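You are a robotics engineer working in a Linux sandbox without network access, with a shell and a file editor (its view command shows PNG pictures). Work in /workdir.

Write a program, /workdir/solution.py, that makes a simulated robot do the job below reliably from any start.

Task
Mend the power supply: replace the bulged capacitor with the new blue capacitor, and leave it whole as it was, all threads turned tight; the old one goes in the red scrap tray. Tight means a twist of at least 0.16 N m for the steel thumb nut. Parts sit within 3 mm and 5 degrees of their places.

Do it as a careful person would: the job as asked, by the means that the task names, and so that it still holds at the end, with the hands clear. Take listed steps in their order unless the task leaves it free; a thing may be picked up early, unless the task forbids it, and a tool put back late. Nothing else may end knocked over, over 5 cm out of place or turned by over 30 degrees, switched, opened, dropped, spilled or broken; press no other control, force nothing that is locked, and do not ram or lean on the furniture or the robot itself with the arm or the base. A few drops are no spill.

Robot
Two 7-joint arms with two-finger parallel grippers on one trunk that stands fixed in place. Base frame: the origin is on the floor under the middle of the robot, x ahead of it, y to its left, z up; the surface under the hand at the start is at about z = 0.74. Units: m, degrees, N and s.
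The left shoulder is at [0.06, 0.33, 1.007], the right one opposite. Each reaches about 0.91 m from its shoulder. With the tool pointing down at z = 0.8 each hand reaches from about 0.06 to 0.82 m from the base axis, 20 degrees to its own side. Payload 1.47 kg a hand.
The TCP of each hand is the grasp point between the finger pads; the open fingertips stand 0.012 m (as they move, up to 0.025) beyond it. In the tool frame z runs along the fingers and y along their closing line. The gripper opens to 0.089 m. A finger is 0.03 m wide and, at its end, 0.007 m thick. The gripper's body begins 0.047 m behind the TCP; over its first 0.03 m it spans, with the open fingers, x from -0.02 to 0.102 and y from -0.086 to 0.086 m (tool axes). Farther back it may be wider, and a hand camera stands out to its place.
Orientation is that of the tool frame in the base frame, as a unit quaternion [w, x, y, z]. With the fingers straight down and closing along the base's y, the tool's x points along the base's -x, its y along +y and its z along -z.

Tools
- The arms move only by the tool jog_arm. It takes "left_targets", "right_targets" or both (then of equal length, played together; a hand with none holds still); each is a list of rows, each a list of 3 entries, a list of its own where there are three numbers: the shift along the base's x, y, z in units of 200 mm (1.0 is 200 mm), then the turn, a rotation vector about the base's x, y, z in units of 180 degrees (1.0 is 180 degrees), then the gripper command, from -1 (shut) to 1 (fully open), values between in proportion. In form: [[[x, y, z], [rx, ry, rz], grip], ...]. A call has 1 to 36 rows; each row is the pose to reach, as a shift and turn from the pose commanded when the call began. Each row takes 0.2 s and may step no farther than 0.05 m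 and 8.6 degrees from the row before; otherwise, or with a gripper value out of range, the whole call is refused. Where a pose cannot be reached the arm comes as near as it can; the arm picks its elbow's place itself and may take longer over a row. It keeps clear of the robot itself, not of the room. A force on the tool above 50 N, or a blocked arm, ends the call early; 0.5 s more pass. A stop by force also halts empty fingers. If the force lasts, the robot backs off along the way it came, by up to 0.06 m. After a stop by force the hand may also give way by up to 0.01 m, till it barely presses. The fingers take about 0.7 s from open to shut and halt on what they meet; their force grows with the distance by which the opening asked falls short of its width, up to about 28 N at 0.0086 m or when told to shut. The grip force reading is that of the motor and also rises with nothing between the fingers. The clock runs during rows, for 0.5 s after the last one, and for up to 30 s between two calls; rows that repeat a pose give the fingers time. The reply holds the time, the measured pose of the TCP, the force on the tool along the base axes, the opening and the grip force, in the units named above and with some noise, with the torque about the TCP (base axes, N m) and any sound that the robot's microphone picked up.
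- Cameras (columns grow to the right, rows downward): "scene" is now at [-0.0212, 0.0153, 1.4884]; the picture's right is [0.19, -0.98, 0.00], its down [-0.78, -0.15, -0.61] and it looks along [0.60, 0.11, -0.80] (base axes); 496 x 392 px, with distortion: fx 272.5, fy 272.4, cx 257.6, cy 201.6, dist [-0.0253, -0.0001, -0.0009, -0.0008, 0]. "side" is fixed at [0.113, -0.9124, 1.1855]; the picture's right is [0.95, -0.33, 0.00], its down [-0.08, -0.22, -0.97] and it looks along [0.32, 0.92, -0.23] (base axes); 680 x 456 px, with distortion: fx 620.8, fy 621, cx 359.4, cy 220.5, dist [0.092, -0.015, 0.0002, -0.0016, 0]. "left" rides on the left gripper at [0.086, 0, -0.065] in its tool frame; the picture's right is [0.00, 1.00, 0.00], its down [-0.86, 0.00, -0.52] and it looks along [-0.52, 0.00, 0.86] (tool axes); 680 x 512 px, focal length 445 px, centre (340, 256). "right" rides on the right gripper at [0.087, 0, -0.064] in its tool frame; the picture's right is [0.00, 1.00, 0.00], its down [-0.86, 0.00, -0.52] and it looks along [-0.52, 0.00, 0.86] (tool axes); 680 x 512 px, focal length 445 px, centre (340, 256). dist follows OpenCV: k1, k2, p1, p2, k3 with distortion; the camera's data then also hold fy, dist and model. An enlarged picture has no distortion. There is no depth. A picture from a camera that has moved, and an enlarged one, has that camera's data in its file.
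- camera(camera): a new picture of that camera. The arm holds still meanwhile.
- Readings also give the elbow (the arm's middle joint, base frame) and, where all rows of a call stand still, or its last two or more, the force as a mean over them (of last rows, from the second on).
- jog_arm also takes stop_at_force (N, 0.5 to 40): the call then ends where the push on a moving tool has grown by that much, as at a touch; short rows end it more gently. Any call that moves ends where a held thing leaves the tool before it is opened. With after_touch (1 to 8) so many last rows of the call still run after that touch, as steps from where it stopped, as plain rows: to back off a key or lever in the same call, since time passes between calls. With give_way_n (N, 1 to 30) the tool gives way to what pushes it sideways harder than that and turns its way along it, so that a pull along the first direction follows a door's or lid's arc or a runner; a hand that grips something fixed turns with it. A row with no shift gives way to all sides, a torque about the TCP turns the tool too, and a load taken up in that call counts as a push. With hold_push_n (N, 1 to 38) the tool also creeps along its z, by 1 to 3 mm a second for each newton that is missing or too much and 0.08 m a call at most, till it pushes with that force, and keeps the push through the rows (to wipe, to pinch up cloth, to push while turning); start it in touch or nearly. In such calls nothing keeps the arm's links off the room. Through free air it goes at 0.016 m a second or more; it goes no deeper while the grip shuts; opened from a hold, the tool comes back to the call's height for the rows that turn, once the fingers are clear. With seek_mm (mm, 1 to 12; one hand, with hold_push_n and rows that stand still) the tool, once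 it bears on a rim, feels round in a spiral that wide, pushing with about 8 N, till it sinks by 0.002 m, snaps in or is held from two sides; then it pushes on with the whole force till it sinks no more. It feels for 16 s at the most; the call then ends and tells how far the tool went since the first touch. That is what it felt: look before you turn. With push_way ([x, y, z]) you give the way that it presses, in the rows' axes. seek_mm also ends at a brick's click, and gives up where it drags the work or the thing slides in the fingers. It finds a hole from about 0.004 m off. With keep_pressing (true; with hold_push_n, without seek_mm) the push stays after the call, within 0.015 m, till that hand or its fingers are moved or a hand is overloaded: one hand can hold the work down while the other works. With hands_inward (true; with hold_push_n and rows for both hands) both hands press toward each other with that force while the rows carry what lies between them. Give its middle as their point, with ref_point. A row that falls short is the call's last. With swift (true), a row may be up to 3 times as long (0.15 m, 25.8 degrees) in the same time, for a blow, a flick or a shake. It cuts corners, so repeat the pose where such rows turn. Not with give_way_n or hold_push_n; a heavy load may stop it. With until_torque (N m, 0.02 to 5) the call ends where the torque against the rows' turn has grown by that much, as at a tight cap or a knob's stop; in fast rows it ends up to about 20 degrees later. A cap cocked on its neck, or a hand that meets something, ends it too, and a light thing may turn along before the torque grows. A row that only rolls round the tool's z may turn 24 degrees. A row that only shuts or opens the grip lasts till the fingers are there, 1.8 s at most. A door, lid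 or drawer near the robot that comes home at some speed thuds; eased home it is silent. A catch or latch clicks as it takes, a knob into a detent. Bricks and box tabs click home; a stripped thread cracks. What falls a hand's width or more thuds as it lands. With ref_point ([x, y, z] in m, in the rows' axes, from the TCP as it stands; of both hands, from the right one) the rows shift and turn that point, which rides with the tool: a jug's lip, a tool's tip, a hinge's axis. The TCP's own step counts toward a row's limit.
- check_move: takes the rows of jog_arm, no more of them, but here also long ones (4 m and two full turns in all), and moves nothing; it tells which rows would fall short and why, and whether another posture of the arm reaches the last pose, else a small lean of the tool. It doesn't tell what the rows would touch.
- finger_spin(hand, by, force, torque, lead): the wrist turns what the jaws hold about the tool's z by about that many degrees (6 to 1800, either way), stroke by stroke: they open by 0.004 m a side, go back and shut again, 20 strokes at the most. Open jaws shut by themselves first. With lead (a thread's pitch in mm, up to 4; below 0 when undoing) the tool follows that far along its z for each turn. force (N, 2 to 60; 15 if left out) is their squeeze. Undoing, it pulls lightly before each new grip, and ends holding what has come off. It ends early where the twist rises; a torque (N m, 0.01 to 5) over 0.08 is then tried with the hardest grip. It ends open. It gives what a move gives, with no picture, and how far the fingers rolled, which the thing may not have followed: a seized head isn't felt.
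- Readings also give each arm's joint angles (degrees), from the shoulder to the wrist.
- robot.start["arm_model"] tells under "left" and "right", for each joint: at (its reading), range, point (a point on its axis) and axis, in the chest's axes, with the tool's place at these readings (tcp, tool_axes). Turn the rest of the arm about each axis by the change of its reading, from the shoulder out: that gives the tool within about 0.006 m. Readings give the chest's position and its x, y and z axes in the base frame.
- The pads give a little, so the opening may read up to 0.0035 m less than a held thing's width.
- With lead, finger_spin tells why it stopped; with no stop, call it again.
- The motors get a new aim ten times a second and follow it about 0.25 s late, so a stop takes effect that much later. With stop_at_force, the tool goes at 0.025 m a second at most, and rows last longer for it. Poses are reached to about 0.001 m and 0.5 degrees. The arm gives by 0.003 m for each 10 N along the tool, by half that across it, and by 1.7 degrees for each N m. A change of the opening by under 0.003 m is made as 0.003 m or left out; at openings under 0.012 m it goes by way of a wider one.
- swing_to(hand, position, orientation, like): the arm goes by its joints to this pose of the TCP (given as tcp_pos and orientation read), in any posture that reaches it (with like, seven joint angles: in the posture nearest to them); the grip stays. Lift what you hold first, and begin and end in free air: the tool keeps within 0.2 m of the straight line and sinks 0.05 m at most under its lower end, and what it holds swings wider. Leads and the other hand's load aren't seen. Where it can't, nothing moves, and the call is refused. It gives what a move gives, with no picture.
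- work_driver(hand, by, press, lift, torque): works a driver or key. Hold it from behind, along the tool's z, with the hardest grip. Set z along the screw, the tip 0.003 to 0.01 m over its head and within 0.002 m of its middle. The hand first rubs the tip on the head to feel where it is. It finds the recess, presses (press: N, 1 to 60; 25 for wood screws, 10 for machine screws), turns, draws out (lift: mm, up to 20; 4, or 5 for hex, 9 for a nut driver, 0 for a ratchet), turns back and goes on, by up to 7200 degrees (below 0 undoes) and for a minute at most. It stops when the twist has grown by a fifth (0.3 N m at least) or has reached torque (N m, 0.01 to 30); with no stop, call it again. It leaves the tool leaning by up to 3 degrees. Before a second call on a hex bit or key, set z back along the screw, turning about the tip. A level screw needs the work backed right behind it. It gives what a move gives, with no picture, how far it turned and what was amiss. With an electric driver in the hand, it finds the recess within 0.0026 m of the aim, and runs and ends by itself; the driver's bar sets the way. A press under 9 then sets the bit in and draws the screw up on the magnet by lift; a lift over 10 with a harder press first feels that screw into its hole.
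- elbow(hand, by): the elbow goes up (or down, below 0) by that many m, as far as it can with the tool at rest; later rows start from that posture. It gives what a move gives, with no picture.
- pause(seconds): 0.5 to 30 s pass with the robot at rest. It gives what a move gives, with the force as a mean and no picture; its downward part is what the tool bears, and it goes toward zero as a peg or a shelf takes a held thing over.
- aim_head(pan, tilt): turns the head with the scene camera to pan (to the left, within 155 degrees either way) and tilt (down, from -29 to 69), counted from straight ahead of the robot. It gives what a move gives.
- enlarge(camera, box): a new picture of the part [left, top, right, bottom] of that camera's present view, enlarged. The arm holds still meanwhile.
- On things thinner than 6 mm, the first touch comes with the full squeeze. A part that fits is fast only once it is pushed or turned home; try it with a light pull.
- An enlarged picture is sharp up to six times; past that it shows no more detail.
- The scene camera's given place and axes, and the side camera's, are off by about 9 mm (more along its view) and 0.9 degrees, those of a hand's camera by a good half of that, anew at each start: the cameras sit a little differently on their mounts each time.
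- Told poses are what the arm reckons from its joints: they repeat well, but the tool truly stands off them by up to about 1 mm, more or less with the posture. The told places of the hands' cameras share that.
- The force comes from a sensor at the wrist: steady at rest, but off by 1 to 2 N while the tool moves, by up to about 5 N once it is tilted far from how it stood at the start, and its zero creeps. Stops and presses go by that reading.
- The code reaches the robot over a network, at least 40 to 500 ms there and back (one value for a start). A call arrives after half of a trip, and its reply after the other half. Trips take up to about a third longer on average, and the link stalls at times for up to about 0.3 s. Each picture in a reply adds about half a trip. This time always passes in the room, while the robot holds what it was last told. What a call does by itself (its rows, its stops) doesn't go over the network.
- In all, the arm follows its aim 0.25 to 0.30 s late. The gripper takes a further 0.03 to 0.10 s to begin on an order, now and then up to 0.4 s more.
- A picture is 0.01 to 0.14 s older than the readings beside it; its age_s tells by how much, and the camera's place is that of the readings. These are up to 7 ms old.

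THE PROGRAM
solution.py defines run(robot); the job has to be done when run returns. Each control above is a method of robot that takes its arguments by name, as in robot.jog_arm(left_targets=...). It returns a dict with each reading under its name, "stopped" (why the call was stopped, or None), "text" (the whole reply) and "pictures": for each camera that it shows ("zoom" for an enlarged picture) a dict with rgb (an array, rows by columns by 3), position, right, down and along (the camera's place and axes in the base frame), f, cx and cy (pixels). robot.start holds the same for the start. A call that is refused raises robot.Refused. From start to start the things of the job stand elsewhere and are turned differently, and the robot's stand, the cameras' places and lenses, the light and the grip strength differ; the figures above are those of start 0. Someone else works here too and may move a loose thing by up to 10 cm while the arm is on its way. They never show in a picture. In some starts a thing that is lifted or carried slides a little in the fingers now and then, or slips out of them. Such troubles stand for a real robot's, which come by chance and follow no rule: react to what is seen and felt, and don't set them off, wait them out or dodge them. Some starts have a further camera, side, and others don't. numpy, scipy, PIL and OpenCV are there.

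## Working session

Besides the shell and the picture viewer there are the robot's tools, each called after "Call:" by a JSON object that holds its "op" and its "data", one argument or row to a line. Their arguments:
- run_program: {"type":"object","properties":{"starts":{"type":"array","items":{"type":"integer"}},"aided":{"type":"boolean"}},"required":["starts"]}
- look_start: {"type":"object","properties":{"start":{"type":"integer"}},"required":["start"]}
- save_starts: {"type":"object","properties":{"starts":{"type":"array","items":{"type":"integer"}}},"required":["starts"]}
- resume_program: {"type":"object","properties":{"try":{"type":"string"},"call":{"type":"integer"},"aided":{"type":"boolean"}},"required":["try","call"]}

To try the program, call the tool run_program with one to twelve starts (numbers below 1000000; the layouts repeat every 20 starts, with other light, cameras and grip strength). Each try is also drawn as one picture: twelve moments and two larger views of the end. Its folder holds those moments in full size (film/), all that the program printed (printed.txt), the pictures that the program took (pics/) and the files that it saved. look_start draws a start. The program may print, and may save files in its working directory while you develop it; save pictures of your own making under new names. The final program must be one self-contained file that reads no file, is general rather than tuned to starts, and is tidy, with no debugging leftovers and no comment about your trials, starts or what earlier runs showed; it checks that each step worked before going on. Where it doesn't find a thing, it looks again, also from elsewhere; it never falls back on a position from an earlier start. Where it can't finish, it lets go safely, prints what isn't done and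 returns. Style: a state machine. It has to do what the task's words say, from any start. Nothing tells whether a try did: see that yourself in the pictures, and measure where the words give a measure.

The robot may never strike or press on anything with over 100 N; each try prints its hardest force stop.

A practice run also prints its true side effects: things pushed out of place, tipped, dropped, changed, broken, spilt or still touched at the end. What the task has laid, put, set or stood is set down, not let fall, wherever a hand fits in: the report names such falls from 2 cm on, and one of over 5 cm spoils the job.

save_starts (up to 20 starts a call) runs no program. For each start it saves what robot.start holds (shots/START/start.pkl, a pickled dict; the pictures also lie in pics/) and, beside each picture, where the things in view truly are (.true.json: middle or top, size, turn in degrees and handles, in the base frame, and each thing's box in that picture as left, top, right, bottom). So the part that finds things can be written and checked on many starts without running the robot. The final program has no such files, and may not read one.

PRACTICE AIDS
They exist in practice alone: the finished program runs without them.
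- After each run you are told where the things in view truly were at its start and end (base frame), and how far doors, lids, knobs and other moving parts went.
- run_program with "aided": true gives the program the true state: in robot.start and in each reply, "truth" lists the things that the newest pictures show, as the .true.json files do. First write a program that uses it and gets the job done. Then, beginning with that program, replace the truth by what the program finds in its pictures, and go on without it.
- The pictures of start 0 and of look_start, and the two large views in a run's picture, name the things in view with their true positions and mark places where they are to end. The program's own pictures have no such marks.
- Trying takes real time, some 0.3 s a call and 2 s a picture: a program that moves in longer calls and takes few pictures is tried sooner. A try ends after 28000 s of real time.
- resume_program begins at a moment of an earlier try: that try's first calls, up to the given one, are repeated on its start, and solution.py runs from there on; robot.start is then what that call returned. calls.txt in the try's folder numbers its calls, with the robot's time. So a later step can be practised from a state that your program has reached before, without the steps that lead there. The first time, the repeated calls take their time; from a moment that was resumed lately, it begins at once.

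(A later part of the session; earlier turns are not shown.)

```bash
cd /workdir && sed -n 400,760p src/60_job.py
```

```text
        return State.PLAN

    # ---- states: handling loose parts

    def fetch(self):
        """Take a part from the bench, with the grip for its next step if there is room and reach for that."""
        part, bench = self.part, self.bench
        if part.pose is None:
            return State.SEARCH
        useful = striped = None
        for looks in range(5):
            clutter = bench.clutter(part)
            options = [] if part.astray else bench.useful_grips(part, part.pose)
            useful = bench.best_grip(part, part.pose, options, clutter, 0.0 if useful else 0.004)
            choice = useful or bench.best_grip(part, part.pose, bench.any_grips(part, part.pose), clutter, -0.003)
            if choice is None:
                if part is bench.old and bench.in_tray(part):
                    return State.CHECK_TRAY
                return State.DRAG_OUT
            arm, grip = choice
            hover = part.tool_pose(part.pose, grip).moved(UP * HOVER)
            opening = part.width(part.pose, grip) + 2 * grip.play
            if looks and arm is self.arm and arm.pose.near(hover, 0.015, 12) and opening == arm.opening:
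                break
            self.use(arm)
            self.travel(hover, opening)
            picture = arm.look()
            if not self.locate(picture, part):
                return State.SEARCH
            self.keep_track(picture, 0.0)
            if part is bench.new and not part.lies(part.pose) and not (striped and striped.near(part.pose, 0.005, 5)):
                striped = part.pose = self.facing_stripe(picture, part.pose)
        else:
            raise Trouble(f"the {part.name} does not keep its place")
        self.close_on(part.pose, grip, by_touch=part.lies(part.pose) or part.height < 0.01)
        arm.rise(0.03, 0.01)
        if part is bench.old:
            return State.SCRAP_OLD
        if not useful or part.lies(part.pose) or not (part is bench.new or bench.new.fitted):
            return State.PARK
        return State.PLUG_IN if part is bench.new else State.START_NUT if part.shape is NUT else State.PUT_ON

    def drag_out(self):
        """Slide a part that no hand can get at into the open, with the shut fingertips pressed on its top."""
        part = self.part
        if not self.locate(self.look_at(part.pose.pos, max(BENCH_Z + 0.2, part.pose.pos[2] + 0.1), afresh=True), part):
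            return State.SEARCH
        choice = self.bench.best_drag(part)
        if choice is None:
            raise Trouble(f"no hand can get at the {part.name}")
        arm, tool, shift = choice
        self.use(arm)
        self.travel(tool.moved(UP * HOVER), 0.0)
        if not arm.feel(tool.moved(-UP * 0.01), gentle=0.025) or arm.pose.pos[2] > tool.pos[2] + 0.015:
            raise Trouble(f"the fingertips did not find the top of the {part.name}")
        arm.follow([arm.aim] * 4 + line(arm.aim, arm.aim.pos + shift * (1 + part.lies(part.pose)), 0.004),
                   hold_push_n=4, push_way=(-UP).tolist())
        arm.rise(0.03, 0.01)
        part.lose(part.pose.moved(shift))
        return State.SEARCH

    def park(self):
        """Set the held part down on the bench; a capacitor held aslant is stood on its plug."""
        part = self.part
        lying = part.lies(self.arm.pose @ self.hold.inverse()) and self.grip.pitch < 45
        spot = self.bench.parking_spot(part, self.arm, self.hold, lying)
        if spot is None:
            raise Trouble(f"there is no room for the {part.name}")
        part.spot = None
        self.set_down(spot)
        return State.PLAN

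    # ---- states: taking the supply apart

    def nut_on_stud(self):
        """Hover over the nut's stud; tells where the nut's top is if it shows there, else None."""
        nut, arm = self.part, self.part.arm
        self.use(arm)
        home = self.bench.home(nut)
        for end in (0, 0.6):
            self.travel(self.nut_tool(home.pos, end).moved(UP * 0.035), 2 * NUT_RADIUS + 0.012)
            picture = arm.look()
            sighting = picture.find(NUT, home, 0.012, free_height=True)
            if sighting.sure and flat_distance(sighting.pose.pos, home.pos) < 0.003:
                down = sighting.pose.pos[2] < NUT_TOP_Z + 0.0015
                return picture.fit(NUT, home).pose.pos if down else at_height(home.pos, sighting.pose.pos[2])
        return None

    def missing(self):
        """Note that the part is not in its place in the supply."""
        self.part.lose(self.bench.home(self.part))
        return State.SEARCH

    def nut_tool(self, top, end):
        """The tool's pose on a nut at one end of a stroke (1: counter-clockwise, -1: clockwise) or in its middle."""
        nut = self.part
        return nut.tool_pose(Pose.level(top, nut.arm.easy_yaw(top) + end * self.bench.sweep(nut)), Grip(0, nut.pitch))

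    def wind_to(self, top, end):
        """Open the jaws round the nut and go to an end of the stroke."""
        arm, goal = self.arm, self.nut_tool(top, end)
        arm.opening, arm.load_width, aim = 2 * NUT_RADIUS + 0.012, None, arm.aim
        angle = arm.wrist_angle(goal) - arm.wrist_angle(aim)
        angle += wrap(split_axes(goal.axes)[0] - split_axes(aim.axes)[0] - angle)
        above = aim.pos[2] > goal.pos[2] + 0.005
        arm.follow([aim] + screw(goal.at(aim.pos[2]) if above else goal, top, -angle, 20, lead=0)[::-1], swift=True)
        if above and arm.feel(goal):
            raise Trouble(f"the fingers did not get down round the {self.part.name}")

    def stroke(self, top, way):
        """The poses of a whole stroke with shut jaws (way 1: undoing, -1: tightening)."""
        self.arm.opening, self.arm.load_width = 0.0, 2 * NUT_RADIUS
        return screw(self.arm.aim, top, way * 2 * self.bench.sweep(self.part), 8.3 if self.part.pitch else 20)

    def undo_nut(self):
        nut, arm, top = self.part, self.part.arm, self.nut_on_stud()
        if top is None:
            return self.missing()
        lead = THREAD_PITCH * self.bench.sweep(nut) / 180
        nut.twist = 0.0
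        for _ in range(math.ceil(12 * THREAD_PITCH / lead)):
            self.wind_to(top, -1)
            fast = self.is_fast(arm.support, self.stroke(top, 1)[1:])
            top = at_height(top, min(top[2] + lead, STUD_TIP_Z + NUT_HEIGHT - 0.002))
            if not fast:
                rise = arm.pose.pos[2] - self.nut_tool(top, 1).pos[2]
                self.take_over(Pose.level(top + UP * rise, split_axes(arm.pose.axes)[0]), Grip(0, nut.pitch))
                return State.PARK
        raise Trouble(f"the {nut.name} does not come off")

    def plate_on_studs(self):
        """Hover over the plate's place in the supply; tells its pose if it lies flat there, else None."""
        plate = self.part
        self.use(plate.arm)
        home, grip = self.bench.home(plate), self.bench.home_grip(plate)
        self.travel(plate.tool_pose(home, grip).moved(UP * HOVER), plate.width(home, grip) + 2 * grip.play)
        sighting = self.arm.look().find(plate.shape, home, 0.008, 3, free_height=True)
        return sighting.pose.at(home.pos[2]) if sighting.sure and sighting.pose.near(home, 0.0035, 1.5) else None

    def lift_off(self):
        plate, pose = self.part, self.plate_on_studs()
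        if pose is None:
            return self.missing()
        self.close_on(pose, self.bench.lifting_grip(plate))
        self.arm.rise(STUD_TIP_Z + 0.008 - pose.pos[2] + plate.height, 0.004 + plate.height / 15)
        return State.PARK

    def look_at_sockets(self, arm):
        self.use(arm)
        middle = arm.supply.at(CAP_TOP_Z)
        along = min((middle.yaw, middle.yaw + 180), key=lambda yaw: abs(wrap(yaw - arm.easy_yaw(middle.pos))))
        self.travel(arm.drawn_in(Pose(middle.pos + UP * 0.075 + 0.005 * heading(along), tool_axes(along))), JAW_OPEN)
        return arm.look()

    def find_old(self):
        bench, old = self.bench, self.bench.old
        picture = self.look_at_sockets(bench.plates[-1].arm)
        rim = circle(CAP_RADIUS - 0.0015, -0.001)
        brownness = [picture.share(BROWN, self.arm.supply @ socket, rim) - picture.share(BLUE, self.arm.supply @ socket, rim)
                     for socket in bench.sockets]
        if np.diff(sorted(brownness))[-1] < 0.3:
            raise Trouble("no capacitor stands out as the bulged one")
        old.home = bench.new.home = bench.sockets[int(np.argmax(brownness))]
        for cap in (old, bench.new):
            bench.assign(cap)
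        return State.UNPLUG

    def unplug(self):
        cap = self.part
        self.use(cap.arm)
        home, grip = self.bench.home(cap), self.bench.home_grip(cap)
        self.travel(cap.tool_pose(home, grip).moved(UP * 0.05), 2 * (CAP_RADIUS + grip.play))
        self.close_on(home, grip)
        self.arm.rise(0.025, 0.002)
        return State.SCRAP_OLD if cap is self.bench.old else State.PARK

    def scrap_old(self):
        bench, arm, old, tray = self.bench, self.arm, self.bench.old, self.bench.tray
        lying = old.lies(arm.pose @ self.hold.inverse())
        for looks in range(4):
            spots = [old.resting(tray.pose.pos, yaw, lying, TRAY_FLOOR_Z) for yaw in range(0, 360, 10)]
            spots = [spot.moved(at_height(spot.axes[:, 2], 0) * CAP_LENGTH / 2) for spot in spots]
            clutter = bench.clutter(old, tray)
            costs = [arm.strain(spot @ self.hold, HOVER) + arm.way_to(spot @ self.hold)
                     + 200 * max(0.0, 0.014 - bench.hand_gap(clutter, spot @ self.hold, arm.width + 0.014)) for spot in spots]
            if min(costs) == math.inf:
                return State.PARK
            spot = spots[int(np.argmin(costs))]
            hover = (spot @ self.hold).moved(UP * 0.08)
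            if looks and flat_distance(arm.pose.pos, hover.pos) < 0.02:
                break
            self.travel(arm.drawn_in(hover))
            if not self.locate(arm.look(), tray):
                return State.PARK
        self.set_down(spot)
        return State.CHECK_TRAY

    def check_tray(self):
        """See whether the old capacitor is in the tray."""
        old, tray = self.bench.old, self.bench.tray
        picture = self.look_at(tray.pose.pos, BENCH_Z + 0.18)
        if not self.locate(picture, tray):
            return State.PLAN
        old.pose = old.pose or old.resting(tray.pose.pos, floor=TRAY_FLOOR_Z)
        self.scrapped = self.locate(picture, old) and self.bench.in_tray(old)
        return State.PLAN

    # ---- states: putting it together

    def line_up(self, home, rise, gap):
        """Hover by rise over the part's place, see how it sits in the fingers, and line it up by gap over its place."""
        self.travel((home @ self.hold).moved(UP * rise))
        self.measure_hold()
        seat = home @ self.hold
        if self.arm.feel(seat.moved(UP * gap), gentle=0.002):
            raise Trouble(f"the {self.part.name} met something on its way in")
        return seat

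    def plug_in(self):
        cap, arm = self.part, self.arm
        seat = self.line_up(self.bench.home(cap), 0.062, PLUG_LENGTH + 0.003)
        free = arm.support
        arm.feel(seat, gentle=0.02)
        if arm.pose.pos[2] > seat.pos[2] + PLUG_LENGTH - 0.0015:
            arm.press(10, seek_mm=4)
        for push in (20, 27, 34):
            arm.press(push, rows=10)
            self.unload(free)
            if arm.pose.pos[2] < seat.pos[2] + 0.002 and self.is_fast(free):
                break
        else:
            raise Trouble("the new capacitor does not click home")
        cap.fitted = True
        self.let_go()
        picture = self.look_at_sockets(arm)
        home = self.bench.home(cap)
        sighting = picture.find(NEW_CAP, home, 0.006)
        if not sighting.sure or not self.facing_stripe(picture, sighting.pose).near(home, 0.0025, 3.5):
            print("the new capacitor does not stand true in its socket")
            return State.UNPLUG
        return State.PLAN

    def put_on(self):
        plate, arm = self.part, self.arm
        home = self.bench.home(plate)
        tips = STUD_TIP_Z - home.pos[2] + (0.003 if plate.shape is COVER else plate.height)
        seat = self.line_up(home, STUD_TIP_Z + 0.012 - home.pos[2] + plate.height, tips + 0.003)
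        for miss in [np.zeros(3), *(0.001 * heading(home.yaw + angle) for angle in (0, 180, 90, 270, 45, 225, 135, 315))]:
            arm.feel(seat.moved(miss - UP * 0.004), gentle=0.04)
            if arm.pose.pos[2] < seat.pos[2] + 0.005:
                break
            arm.rise(seat.pos[2] + tips + 0.003 - arm.aim.pos[2])
        else:
            raise Trouble(f"the {plate.name} does not go over the studs")
        plate.fitted = True
        self.let_go()
        return State.PLAN if self.plate_on_studs() else self.missing()

    def start_nut(self):
        """Set the nut on its stud and turn it until the thread has caught."""
        nut, arm = self.part, self.arm
        top = at_height(self.bench.home(nut).pos, STUD_TIP_Z + NUT_HEIGHT)
        on_tip = Pose.level(top, arm.easy_yaw(top) + self.bench.sweep(nut) - self.grip.yaw)
        for _ in range(3):
            seat = self.line_up(on_tip, 0.014, 0.003)
            free = arm.support
            arm.feel(seat.moved(-UP * 0.008), gentle=0.012)
            if arm.pose.pos[2] > seat.pos[2] - 0.001:
                arm.press(4, seek_mm=3)
            arm.follow(self.stroke(top, -1), hold_push_n=3, push_way=(-UP).tolist())
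            self.unload(free)
            if self.is_fast(free):
                nut.fitted, nut.pose = True, arm.pose @ self.hold.inverse()
                self.hold = None
                return State.TIGHTEN
        raise Trouble(f"the thread of the {nut.name} does not catch")

    def tighten(self):
        nut, arm = self.part, self.part.arm
        top = nut.pose.pos if arm is self.arm and arm.loaded else self.nut_on_stud()
        if top is None:
            return self.missing()
        top = at_height(self.bench.home(nut).pos, top[2])
        lead = THREAD_PITCH * self.bench.sweep(nut) / 180
        firm_strokes = 0
        for _ in range(math.ceil(12 * THREAD_PITCH / lead)):
            self.wind_to(top, 1)
            slack = self.twist_about(top)
            if arm.follow(self.stroke(top, -1), until_torque=0.1):
                firm_strokes += 1
                for _ in range(16):
                    arm.follow(screw(arm.aim, top, -3.5, 3.5)[1:] * 3)
                    nut.twist = max(nut.twist, self.twist_about(top) - slack)
                    if nut.twist > WELL_TIGHT or arm.wrist_angle(arm.pose) < -self.bench.sweep(nut) - 8:
                        break
            top = at_height(top, max(top[2] - lead, NUT_TOP_Z))
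            if nut.twist > WELL_TIGHT or firm_strokes == 3 and nut.twist > SURELY_TIGHT or firm_strokes == 5:
                break
        self.let_go()
        if nut.twist < SURELY_TIGHT:
            raise Trouble(f"the {nut.name} does not get tight")
        top = self.nut_on_stud()
        if top is None:
            return self.missing()
        if top[2] > NUT_TOP_Z + 0.0025:
            print(f"the {nut.name} binds before it is down")
            return State.UNDO_NUT
        return State.PLAN

    def twist_about(self, axis):
        """The counter-clockwise torque on the tool about the vertical through a point."""
        arm = self.arm
        return float((arm.reading("wrist_torque") + np.cross(arm.pose.pos - axis, arm.reading("force")))[2])

    # ---- states: the end, and trouble

    def inspect(self):
        self.check_tray()
        if not self.scrapped or self.bench.tray.pose is None:
            return State.PLAN
        self.travel(self.arm.rest_pose, JAW_OPEN)
        print("The supply is mended: " + ", ".join(f"{nut.name} {nut.twist:.2f} N m" for nut in self.bench.nuts))
        return State.DONE

    def recover(self):
        """Get the hand free: a part that it still holds goes back on the bench."""
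        arm, part = self.arm, self.part
        if self.hold and arm.loaded and not arm.feel(arm.aim.moved(UP * 0.02), force=8):
            return State.PARK
        if self.hold:
            part.lose(arm.pose @ self.hold.inverse())
            self.let_go()
            return State.SEARCH
        arm.jaws(min(max(arm.opening, arm.width + 0.012), JAW_OPEN))
        if arm.pose.pos[2] < BENCH_Z + 0.18:
            arm.rise(0.04)
        return State.PLAN

    def give_up(self):
        bench = self.bench
        try:
            if self.hold and self.arm.loaded:
                self.arm.feel(self.arm.aim.at(BENCH_Z))
                self.let_go()
            self.hold = None
            self.arm.jaws(JAW_OPEN)
            if bench.supply:
                self.travel(self.arm.rest_pose)
        except Trouble as trouble:
            print(f"could not clear the hands: {trouble}")
        undone = [f"the {part.name} is not in its place" for part in (bench.new, *bench.plates, *bench.nuts) if not part.fitted]
        undone += [f"the {nut.name} is not known to be tight" for nut in bench.nuts if nut.twist < TIGHT]
        undone += [] if self.scrapped else ["the bulged capacitor is not in the scrap tray"]
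        print("Not done: " + "; ".join(undone or ["the last check"]))
        return State.DONE


def run(robot):
    Repair(robot).run()
```

```bash
cd /workdir && cat dev/lg.sh dev/build.sh dev/stress.sh dev/x_drop.py; cat dev/debug.py; W=200 dev/lg.sh 030_start0 128 150
```

```text
#!/bin/bash
# lg.sh RUN FROM TO : log lines between two call numbers, shortened
awk -v a=$2 -v b=${3:-99999} '{ if ($1 ~ /^[0-9]+$/) n=$1; if (n>=a && n<=b) print }' /workdir/runs/$1*/log.txt | sed -e "s/{'swift': True}/sw/; s/{'stop_at_force': [0-9.]*}/saf/; s/STOP stopped in row/STOP/; s/ (\(left\|right\) hand).*//; s/ J4=[0-9]*//; s/  */ /g; s/{'camera': \(.*\)}/\1/" | cut -c1-${W:-190}
#!/bin/bash
# build.sh [final | dev | resume RUN CALL]
cd /workdir
cat src/[0-9]*.py > solution.py
[ "$1" = final ] && exit 0
cat dev/debug.py >> solution.py
[ -n "$EXTRA" ] && cat $EXTRA >> solution.py
if [ "$1" = resume ]; then python3 - "$2" "$3" >> solution.py <<'PY'
import sys,pickle,base64
d=pickle.load(open(f'/workdir/runs/{sys.argv[1]}/snap/{sys.argv[2]}.pkl','rb')); m=pickle.load(open('/workdir/shots/0/start.pkl','rb'))['arm_model']
print('_RESUME=%r'%base64.b64encode(pickle.dumps((d,m,int(sys.argv[2])))))
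PY
fi
python3 -m py_compile solution.py
#!/bin/bash
# stress.sh RUN CALL "strip=2,bar=2" "('FIND_OLD',)"
cd /workdir; sed "s/__DROP__/$3/; s/__STOP__/$4/" dev/x_drop.py > dev/x_tmp.py; EXTRA=dev/x_tmp.py dev/build.sh resume $1 $2

# stress test: drop the held part at random points of its carry; the program has to recover
import random
_rng=random.Random(os.urandom(8))
_DROP=dict(__DROP__)   # part-name fragment -> how many drops
_travel0=Repair.travel
def _travel(J,goal,opening=None):
    key=J.hold and J.part and next((k for k,n in _DROP.items() if k in J.part.name and n>0),None)
    arm=J.arm
    if not key or flat_distance(arm.aim.pos,goal.pos)<.06 or (J.part.pose and J.part.shape in PLATES and J.part.askew(J.part.pose) and _rng.random()<.7): return _travel0(J,goal,opening)
    got=[]; arm.follow=lambda path,**k: got.append(path)
    try: _travel0(J,goal)
    except Trouble: pass
    del arm.follow
    path=got[0]; S=J.bench.supply
    ok=[i for i,p in enumerate(path[:33]) if abs(S.inner(p.pos)[0])<.17 and -.09<S.inner(p.pos)[1]<.17 and flat_distance(p.pos,arm.aim.pos)>.015]
    if not ok: return _travel0(J,goal,opening)
    _DROP[key]-=1; k=_rng.choice(ok); o=arm.aim; rows=[]; path=path+[path[-1]]*3
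    for i,p in enumerate(path[:k+3]):
        rows.append([((p.pos-o.pos)/.2).tolist(),(turn_between(o.axes,p.axes)/180).tolist(),-1 if i<k+1 else 2*(arm.width+.007)/JAW_OPEN-1])
    J.link.call('jog_arm',**{arm.side+'_targets':rows}); arm.opening=arm.width; arm.load_width=None; arm.reckon(arm.pose,True)
    t=[x for x in J.link.call('camera',camera='scene').get('truth',[]) if J.part.name.split()[-1] in x['name'] and 'centre' in x]
    t=min(t,key=lambda x:flat_distance(x['centre'],path[k].pos)) if t else None
    _print(_N[0],'DROP',J.part.name,t and (S.inner(t['centre']).round(3),round(wrap(t['yaw']-S.yaw)),t['tilt']))
    raise Trouble('')
Repair.travel=_travel; Repair.MOST_TROUBLES=9; Repair.MOST_VISITS=30
_STOP=__STOP__
_plan0=Repair.plan
def _plan(J):
    s=_plan0(J)
    return State.DONE if s.name in _STOP and not any(_DROP.values()) or J.bench.plates[0].fitted and J.bench.new.fitted and 'NUTS' not in _STOP else s
Repair.plan=_plan


# ================= dev only
import pickle, os, traceback, time as _time
np.set_printoptions(precision=4, suppress=True, linewidth=170)
_N=[0]; _P=[0]; _LOG=[]
def _dump(name,obj):
    if not os.environ.get('REPLAY'):
        with open(name,'ab') as f: pickle.dump(obj,f)
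def log(*a):
    line=' '.join(str(x) for x in a)
    if os.environ.get('REPLAY'): _print(line)
    else:
        with open('log.txt','a') as f: f.write(line+'\n')
import builtins
_print=builtins.print
def print(*a):
    log('PRINT',*a)
    if not os.environ.get('REPLAY'): _print(_N[0],*a)
_call0=Link.call
def _call(self,name,**kw):
    r=_call0(self,name,**kw); _N[0]+=1
    rec={k:v for k,v in r.items() if k!='pictures'}
    rec['pictures']={c:dict(p,rgb=None) for c,p in r.get('pictures',{}).items()}
    for p in r.get('pictures',{}).values(): p['n']=_N[0]
    _dump('rec.pkl',(name,kw,rec))
    if name=='jog_arm':
        h='left' if 'left_targets' in kw else 'right'; rows=kw[h+'_targets']; T=Pose(np.array(r[h+'_tcp_pos']),Rotation.from_quat(np.roll(r[h+'_orientation'],-1)).as_matrix()); y,l=split_axes(T.axes)
        log(f"  {_N[0]} t={r['t']:.1f} {h[0]} n={len(rows)} d={(np.array(rows[-1][0])*200).round(1)} r={np.linalg.norm(rows[-1][1])*180:.1f} {({k:v for k,v in kw.items() if 'targets' not in k and k!='push_way'}) or ''} p={T.pos} y={y:.1f} l={l[:2].round(1)} F={r[h+'_force']} Tz={r[h+'_wrist_torque'][2]} w={r[h+'_gripper_width']} g={r[h+'_gripper_force']} J7={r[h+'_joint angles'][6]:.0f} J4={r[h+'_joint angles'][3]:.0f}", ('STOP '+r['stopped'][:110]) if r.get('stopped') else '', *[l for l in r['text'].split('\n') if l.startswith('heard') or 'short' in l])
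    else: log(f"  {_N[0]} {name} {kw}")
    return r
Link.call=_call
_NAMES={id(v):k for k,v in list(globals().items()) if isinstance(v,Shape)}
_find0=Picture.find
def _find(self,shape,pose,radius,*a,**k):
    t=_time.process_time(); s=_find0(self,shape,pose,radius,*a,**k)
    _dump('fits.pkl',(self.data.get('n'),_NAMES[id(shape)],self.eye,self.axes,s.pose.pos,s.pose.axes,s.merit,s.seen))
    log(f"     fit {_NAMES[id(shape)]} pic{self.data.get('n')} r={radius:.2f} {s.pose.pos} d={((s.pose.pos-pose.pos)*1000).round(1)} yaw={s.pose.yaw:.2f} sup={s.support:.2f} seen={s.seen:.2f} tint={s.tint:.2f} {'OK' if s.sure else 'no'} {_time.process_time()-t:.1f}s")
    return s
Picture.find=_find
def _wrap(name):
    f=getattr(Repair,name)
    def g(self,*a,**k):
        if name!='plan': log(f"== {name} {self.part.name if self.part else ''} (call {_N[0]}, t={self.link.readings['t']:.0f})")
        if name=='plan' and not os.environ.get('REPLAY'):
            os.makedirs('snap',exist_ok=True); robot=self.link.robot; rd=self.link.readings
            try: pickle.dump(_freeze(self),open(f'snap/{_N[0]}.pkl','wb'))
            finally: pass
        return f(self,*a,**k)
    setattr(Repair,name,g)
def _freeze(J):
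    B=J.bench; P=lambda p:p and (p.pos,p.axes)
    return dict(arm=J.arms.index(J.arm),scrapped=J.scrapped,supply=P(B.supply),front=B.front,left=B.left,
        arms=[(a.opening,a.mount,P(a.supply)) for a in J.arms],
        parts=[(P(p.home),P(p.pose),P(p.spot),p.fitted,p.arm and J.arms.index(p.arm),p.pitch,p.twist) for p in B.parts],last=[P(p.last) for p in B.parts])
def _thaw(J,d):
    B=J.bench; P=lambda p:p and Pose(*p)
    J.arm=J.arms[d['arm']]; J.scrapped=d['scrapped']; B.supply=P(d['supply']); B.front=d['front']; B.left=d['left']
    for a,(o,m,s) in zip(J.arms,d['arms']): a.opening,a.mount,a.supply=o,m,P(s)
    for p,(h,po,sp,f,a,pi,tw) in zip(B.parts,d['parts']): p.home,p.pose,p.spot,p.fitted,p.arm,p.pitch,p.twist=P(h),P(po),P(sp),f,(None if a is None else J.arms[a]),pi,tw
    for p,l in zip(B.parts,d.get('last',[])): p.last=P(l)
for _s in State:
    if _s is not State.DONE: _wrap(_s.name.lower())
_RESUME=None
def run(robot):
    if 'arm_model' in robot.start: _dump('start.pkl',{k:v for k,v in robot.start.items() if k!='pictures'})
    try:
        if _RESUME:
            import base64
            d,model,n=pickle.loads(base64.b64decode(_RESUME)); robot.start.setdefault('arm_model',model); _N[0]=n
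            J=Repair(robot); _thaw(J,d); J.run(State.PLAN)
        else: Repair(robot).run()
    except Exception:
        print(traceback.format_exc()[-900:])
 128 t=352.0 r n=4 d=[-0.8 -1.4 -3.7] r=20.0 sw p=[ 0.4735 -0.0342 0.8239] y=-88.5 l=[ 0.1 -0.1] F=[0.2, 0.1, 0.5] Tz=0.0 w=0.0541 g=0.0 J7=-56 
 129 camera 'right'
 fit STRIP pic129 r=0.01 [0.4725 0.0146 0.7425] d=[ 0.2 -0.8 0. ] yaw=-88.65 sup=0.38 seen=0.50 tint=1.00 no 0.1s
== search insulating strip (call 129, t=352)
 130 t=354.2 r n=6 d=[ -7.2 85.4 186. ] r=8.7 sw p=[0.4656 0.0509 1.0087] y=-80.2 l=[-0.1 0.2] F=[0.5, -0.2, -0.5] Tz=0.0 w=0.0888 g=0.1 J7=-56 
 131 camera 'right'
 132 t=357.6 r n=13 d=[-136. -491. 67.3] r=122.1 sw p=[ 0.3297 -0.4396 1.0776] y=157.4 l=[ 0.1 -0.1] F=[0.0, 0.7, 0.3] Tz=0.0 w=0.0888 g=0.1 J7=13 
 133 elbow {'hand': 'right', 'by': 0.2}
 134 t=362.0 l n=13 d=[ 171.2 -446.4 -66.9] r=59.5 sw p=[ 0.5019 -0.0071 1.0109] y=142.8 l=[-0.1 0.1] F=[-0.1, -0.2, -0.1] Tz=-0.01 w=0.0888 g=0.0 J7=17 
 135 camera 'left'
 fit NUT pic131 r=0.01 [ 0.3548 -0.1857 0.754 ] d=[1.5 0.4 0. ] yaw=-165.12 sup=0.93 seen=1.00 tint=1.00 OK 0.1s
 fit NUT pic131 r=0.01 [ 0.6299 -0.0147 0.754 ] d=[ 1.6 -0.3 0. ] yaw=89.88 sup=0.90 seen=1.00 tint=1.00 OK 0.1s
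 fit COVER pic131 r=0.01 [0.4176 0.0879 0.8 ] d=[ 0.6 -0.5 0. ] yaw=-90.16 sup=0.91 seen=0.50 tint=0.97 OK 0.2s
 fit NEW_CAP pic131 r=0.01 [ 0.4156 -0.2248 0.794 ] d=[0.8 0.1 0. ] yaw=89.88 sup=0.78 seen=1.00 tint=1.00 OK 0.1s
 fit LYING_NEW_CAP pic131 r=0.07 [ 0.417 -0.2269 0.7535] d=[ 2.1 -2.1 0. ] yaw=171.83 sup=0.70 seen=1.00 tint=0.36 OK 0.7s
 fit BLOCK pic131 r=0.01 [ 0.5509 -0.0395 0.758 ] d=[ 0.5 -0.5 0. ] yaw=-90.09 sup=0.96 seen=1.00 tint=1.00 OK 0.1s
 fit NUT pic135 r=0.01 [ 0.3542 -0.1887 0.754 ] d=[-0.6 -3. 0. ] yaw=-165.12 sup=0.88 seen=0.80 tint=1.00 OK 0.1s
 fit NUT pic135 r=0.01 [ 0.6283 -0.0163 0.754 ] d=[-1.6 -1.6 0. ] yaw=89.88 sup=0.00 seen=0.00 tint=1.00 no 0.1s
 fit COVER pic135 r=0.01 [0.4178 0.0857 0.8 ] d=[ 0.9 -2.7 0. ] yaw=-90.08 sup=0.91 seen=1.00 tint=0.88 OK 0.2s
 fit NEW_CAP pic135 r=0.01 [ 0.4176 -0.2191 0.794 ] d=[1.9 5.6 0. ] yaw=89.88 sup=0.65 seen=0.18 tint=1.00 no 0.1s
 fit LYING_NEW_CAP pic135 r=0.07 [ 0.4064 -0.2525 0.7535] d=[ -9.3 -27.8 0. ] yaw=-21.88 sup=0.62 seen=0.30 tint=0.58 no 0.7s
 fit TRAY pic135 r=0.01 [0.4265 0.2849 0.768 ] d=[ 3.7 -2.9 0. ] yaw=-81.28 sup=0.66 seen=0.42 tint=0.55 OK 0.2s
 fit BLOCK pic135 r=0.01 [ 0.5506 -0.041 0.758 ] d=[-0.3 -1.5 0. ] yaw=-89.97 sup=0.97 seen=0.67 tint=0.97 OK 0.1s
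== fetch insulating strip (call 135, t=362)
 136 t=374.3 l n=6 d=[ -27.4 -28.2 -184.4] r=51.4 sw p=[ 0.4742 -0.0347 0.8257] y=91.1 l=[0.2 0. ] F=[-0.2, 0.2, -0.5] Tz=0.0 w=0.0547 g=0.0 J7=-18 
 137 camera 'left'
 fit STRIP pic137 r=0.01 [0.4735 0.0158 0.7433] d=[0.4 0.9 0. ] yaw=-88.51 sup=0.72 seen=1.00 tint=1.00 OK 0.2s
 fit BLOCK pic137 r=0.01 [ 0.551 -0.0404 0.758 ] d=[0.4 0.6 0. ] yaw=-90.04 sup=0.87 seen=0.76 tint=1.00 OK 0.1s
 138 t=379.4 l n=18 d=[ 0.5 0.8 -73.8] r=0.2 saf p=[ 0.4745 -0.0338 0.7622] y=91.6 l=[0.2 0. ] F=[-0.2, -0.1, -0.1] Tz=0.0 w=0.0547 g=0.0 J7=-13 STOP 11
 139 t=380.3 l n=1 d=[0. 0. 1.6] r=0.0 p=[ 0.4745 -0.0339 0.7635] y=91.6 l=[ 0.1 -0.1] F=[-0.4, 0.3, -0.5] Tz=-0.01 w=0.0547 g=0.1 J7=-13 
 140 t=381.9 l n=1 d=[0. 0. 0.] r=0.0 p=[ 0.4745 -0.034 0.7638] y=91.6 l=[0.2 0. ] F=[-0.2, 0.3, -0.4] Tz=-0.01 w=0.0467 g=28.0 J7=-13 
 141 t=383.3 l n=4 d=[ 0. 0. 30.] r=0.0 p=[ 0.475 -0.034 0.7941] y=91.6 l=[ 0.1 -0.1] F=[-0.2, -0.1, -1.0] Tz=-0.01 w=0.0467 g=27.4 J7=-14 
== park insulating strip (call 141, t=383)
 142 t=389.4 l n=22 d=[-28. -78.5 15.9] r=58.4 p=[ 0.4514 -0.1015 0.9745] y=142.3 l=[-0.4 -0.2] F=[0.4, 0.4, -1.1] Tz=0.0 w=0.0467 g=27.5 J7=42 left hand out of reach, approached as far as the arm can
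PRINT park: the left arm fell short of its goal
== recover insulating strip (call 142, t=389)
 143 t=390.5 l n=9 d=[ 0. 0. 20.] r=0.0 saf p=[ 0.4521 -0.0999 0.9808] y=142.8 l=[-0.5 -0.1] F=[-0.6, -0.1, -1.0] Tz=-0.01 w=0.0467 g=27.5 J7=42 left hand out of reach, approached as far as the arm ca
== park insulating strip (call 143, t=390)
 144 t=393.7 l n=9 d=[-161.2 -149.7 -171.1] r=52.8 p=[ 0.4446 -0.105 0.9749] y=140.1 l=[-1. -0.4] F=[-0.3, 0.2, -0.8] Tz=-0.01 w=0.0467 g=27.7 J7=41 left hand out of reach, approached as far as the ar
PRINT park: the left arm fell short of its goal
== recover insulating strip (call 144, t=394)
 145 t=394.8 l n=9 d=[ 0. 0. 20.] r=0.0 saf p=[ 0.445 -0.1055 0.9808] y=140.1 l=[-0.9 -0.3] F=[-0.6, -0.2, -1.1] Tz=-0.01 w=0.0467 g=27.7 J7=41 left hand out of reach, approached as far as the arm can
== park insulating strip (call 145, t=395)
 146 t=398.2 l n=16 d=[ 65.3 -94.8 -171.1] r=110.1 p=[ 0.4476 -0.1062 0.9772] y=136.8 l=[-1.5 -0.4] F=[-0.4, 0.0, -0.8] Tz=0.0 w=0.0467 g=27.5 J7=38 left hand out of reach, approached as far as the ar
PRINT park: the left arm fell short of its goal
== recover insulating strip (call 146, t=398)
 147 t=400.9 l n=9 d=[ 0. 0. 20.] r=0.0 saf p=[ 0.4476 -0.1052 0.9977] y=136.8 l=[-1.6 -0.6] F=[-0.2, 0.5, -0.9] Tz=-0.01 w=0.0467 g=27.9 J7=34 
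== park insulating strip (call 147, t=401)
 148 t=406.0 l n=9 d=[-168.7 118.4 -187.8] r=46.8 p=[0.2786 0.0125 0.8094] y=89.8 l=[ 0.3 -0.2] F=[0.0, -0.1, -0.8] Tz=-0.01 w=0.0467 g=27.9 J7=14 
 149 t=412.4 l n=36 d=[ 0.1 0.2 -59.3] r=0.2 saf p=[0.2791 0.0126 0.7642] y=89.9 l=[-0.2 -0.2] F=[-0.5, 0.1, -0.6] Tz=0.0 w=0.0467 g=27.5 J7=16 STOP 26
 150 t=413.4 l n=1 d=[0. 0. 0.] r=0.0 p=[0.2791 0.0125 0.7642] y=89.9 l=[-0.2 -0.2] F=[-0.6, 0.0, -0.5] Tz=0.0 w=0.052 g=0.1 J7=16 
```

```bash
cd /workdir && cat dev/t21.py dev/off.py | head -120; ls runs/030_start0 runs/030_start0/snap
```

```text
from off import *
import t4
run='/workdir/runs/022_start2'; P=cpics(run); M,d=mounts(run)
def bench_of(run,snap):
    d=pickle.load(open(f'{run}/snap/{snap}.pkl','rb')); B=t4.world(0); Q=lambda p:p and Pose(*p)
    B.supply=Q(d['supply']); B.front=d['front']; B.left=d['left']
    for a,(o,m,s) in zip(B.arms,d['arms']): a.opening,a.mount,a.supply=o,m,Q(s)
    for p,(h,po,sp,f,a,pi,tw) in zip(B.parts,d['parts']): p.home,p.pose,p.spot,p.fitted,p.arm,p.pitch,p.twist=Q(h),Q(po),Q(sp),f,(None if a is None else B.arms[a]),pi,tw
    return B
def strays(picture,part,around,also=()):
    shape=part.shape; peaks=[]
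    for rise in (0.005,0.03,0.055,0.08,0.105):
        guess=Pose.level(at_height(around.pos,BENCH_Z+rise))
        peaks+=picture.scan(shape,guess,0.15,180,count=3,coarse=0.003)
    out=[]
    for sc,pose in sorted(peaks,key=lambda p:-p[0])[:8]:
        s=picture.fit(shape,pose,(16,10,6,3,2),free_height=True,tilts=pose.axes.T[:2])
        out.append((sc,pose,s))
    return out
if __name__=='__main__':
  ims=[]
  for name,snap,calls,pos in (('strip',208,(174,178),[.6,-.02,0]),('bar',243,(220,222),[.62,.1,0])):
    B=bench_of(run,snap); part=[p for p in B.plates if name in p.name][0]
    for k in calls:
        pic=P[k][0]; pic.screen=B.clutter(*B.plates[1:]); t=time.time()
        r=strays(pic,part,Pose.level(pos)); print(name,k,round(time.time()-t,1))
        for sc,p,s in r: print(f'  {sc:.2f} {p.pos} {p.yaw:.0f} -> {s.pose.pos} {s.pose.yaw:.1f} n={s.pose.axes[:,2].round(2)} sup {s.support:.2f} seen {s.seen:.2f} m {s.merit:.2f}')
        s=max((x[2] for x in r),key=lambda s:s.merit); ims.append(draw(pic,[(s.shape,s.pose)],text=str(k)))
  sheet(ims,2)
# offline helpers
import sys,glob,json,pickle,os,time
import numpy as np, cv2
_src=''.join(open(f).read() for f in sorted(glob.glob('/workdir/src/[0-9]*.py')))
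exec(compile(_src,'sol','exec'),globals())
np.set_printoptions(precision=4,suppress=True,linewidth=170)
def recs(run):
    R=[]
    with open(f'{run}/rec.pkl','rb') as f:
        while True:
            try: R.append(pickle.load(f))
            except EOFError: break
    return R
def pics(run):
    "list of (call number, camera, data, reply)"
    out=[]; last=None
    files=[f for f in sorted(glob.glob(f'{run}/pics/*.png')) if not os.path.basename(f).startswith('000')]
    for i,(n,kw,r) in enumerate(recs(run)):
        if 'left_tcp_pos' in r: last=r
        for c,p in r['pictures'].items():
            f=files[len(out):len(out)+1]; assert not f or f[0].endswith(c+'.png')
            if f:
                p=dict(p); p['rgb']=cv2.imread(f[0])[...,::-1]; out.append((i+1,c,p,dict(last,truth=r.get('truth'))))
    return out
def toolpose(r,side): return Pose(np.array(r[side+'_tcp_pos']),Rotation.from_quat(np.roll(r[side+'_orientation'],-1)).as_matrix())
def mkpic(c,p,r,mount=np.zeros(6)):
    if c in('left','right'):
        T=toolpose(r,c); w=r[c+'_gripper_width']
        return Picture(p,mount,[T.outer(finger_points(w,s)) for s in(1,-1)])
    return Picture(p,mount)
def draw(pic,items,crop=None,scale=1,text=''):
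    im=np.ascontiguousarray(pic.data['rgb']).copy()
    im=(im*(0.6+0.4*pic.clear[...,None])).astype(np.uint8)
    o=np.zeros(2)
    if crop is not None:
        c=pic.project(crop[0]); h=crop[1]; o=np.round(c-h)
        im=cv2.warpAffine(im,np.float32([[1,0,-o[0]],[0,1,-o[1]]]),(2*h,2*h))
    im=cv2.resize(im,None,fx=scale,fy=scale,interpolation=cv2.INTER_CUBIC)
    for sh,pose in items:
        pts,_=sh.edges(pose,pic.eye,0.002)
        for u,v in (pic.project(pose.outer(pts))-o+0.5)*scale-0.5:
            if abs(u)<5000 and abs(v)<5000: cv2.circle(im,(int(u*16),int(v*16)),12,(255,0,255),-1,cv2.LINE_AA,4)
    cv2.putText(im,text,(2,12),0,0.42,(0,0,0),3); cv2.putText(im,text,(2,12),0,0.42,(255,255,0),1)
    return im
def sheet(ims,cols,out='/workdir/dev/v.png'):
    h=max(i.shape[0] for i in ims); w=max(i.shape[1] for i in ims); rows=(len(ims)+cols-1)//cols
    S=np.zeros((rows*h,cols*w,3),np.uint8)
    for k,i in enumerate(ims): S[k//cols*h:k//cols*h+i.shape[0],k%cols*w:k%cols*w+i.shape[1]]=i
    cv2.imwrite(out,S[...,::-1])
def tr(r,key): return [x for x in (r.get('truth') or []) if key in x['name'] and 'centre' in x]
def mounts(run):
    f=sorted(glob.glob(f'{run}/snap/*.pkl'),key=lambda s:int(os.path.basename(s)[:-4]))
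    d=pickle.load(open(f[-1],'rb')); return {'left':d['arms'][0][1],'right':d['arms'][1][1]},d
def offset(run):
    return int([l for l in open(f'{run}/log.txt') if l.startswith('  ') and l.split()[0].isdigit()][0].split()[0])-1
def cpics(run):
    M,_=mounts(run); o=offset(run)
    return {n+o:(mkpic(c,p,r,M.get(c,np.zeros(6))),r,c) for n,c,p,r in pics(run)}
runs/030_start0:
calls.txt
film
film.png
fits.pkl
log.txt
pics
printed.txt
rec.pkl
snap
solution.py
start.pkl

runs/030_start0/snap:
105.pkl
121.pkl
125.pkl
135.pkl
152.pkl
158.pkl
174.pkl
178.pkl
189.pkl
204.pkl
229.pkl
246.pkl
250.pkl
261.pkl
265.pkl
280.pkl
284.pkl
298.pkl
304.pkl
314.pkl
332.pkl
349.pkl
353.pkl
356.pkl
359.pkl
362.pkl
365.pkl
368.pkl
371.pkl
374.pkl
377.pkl
```

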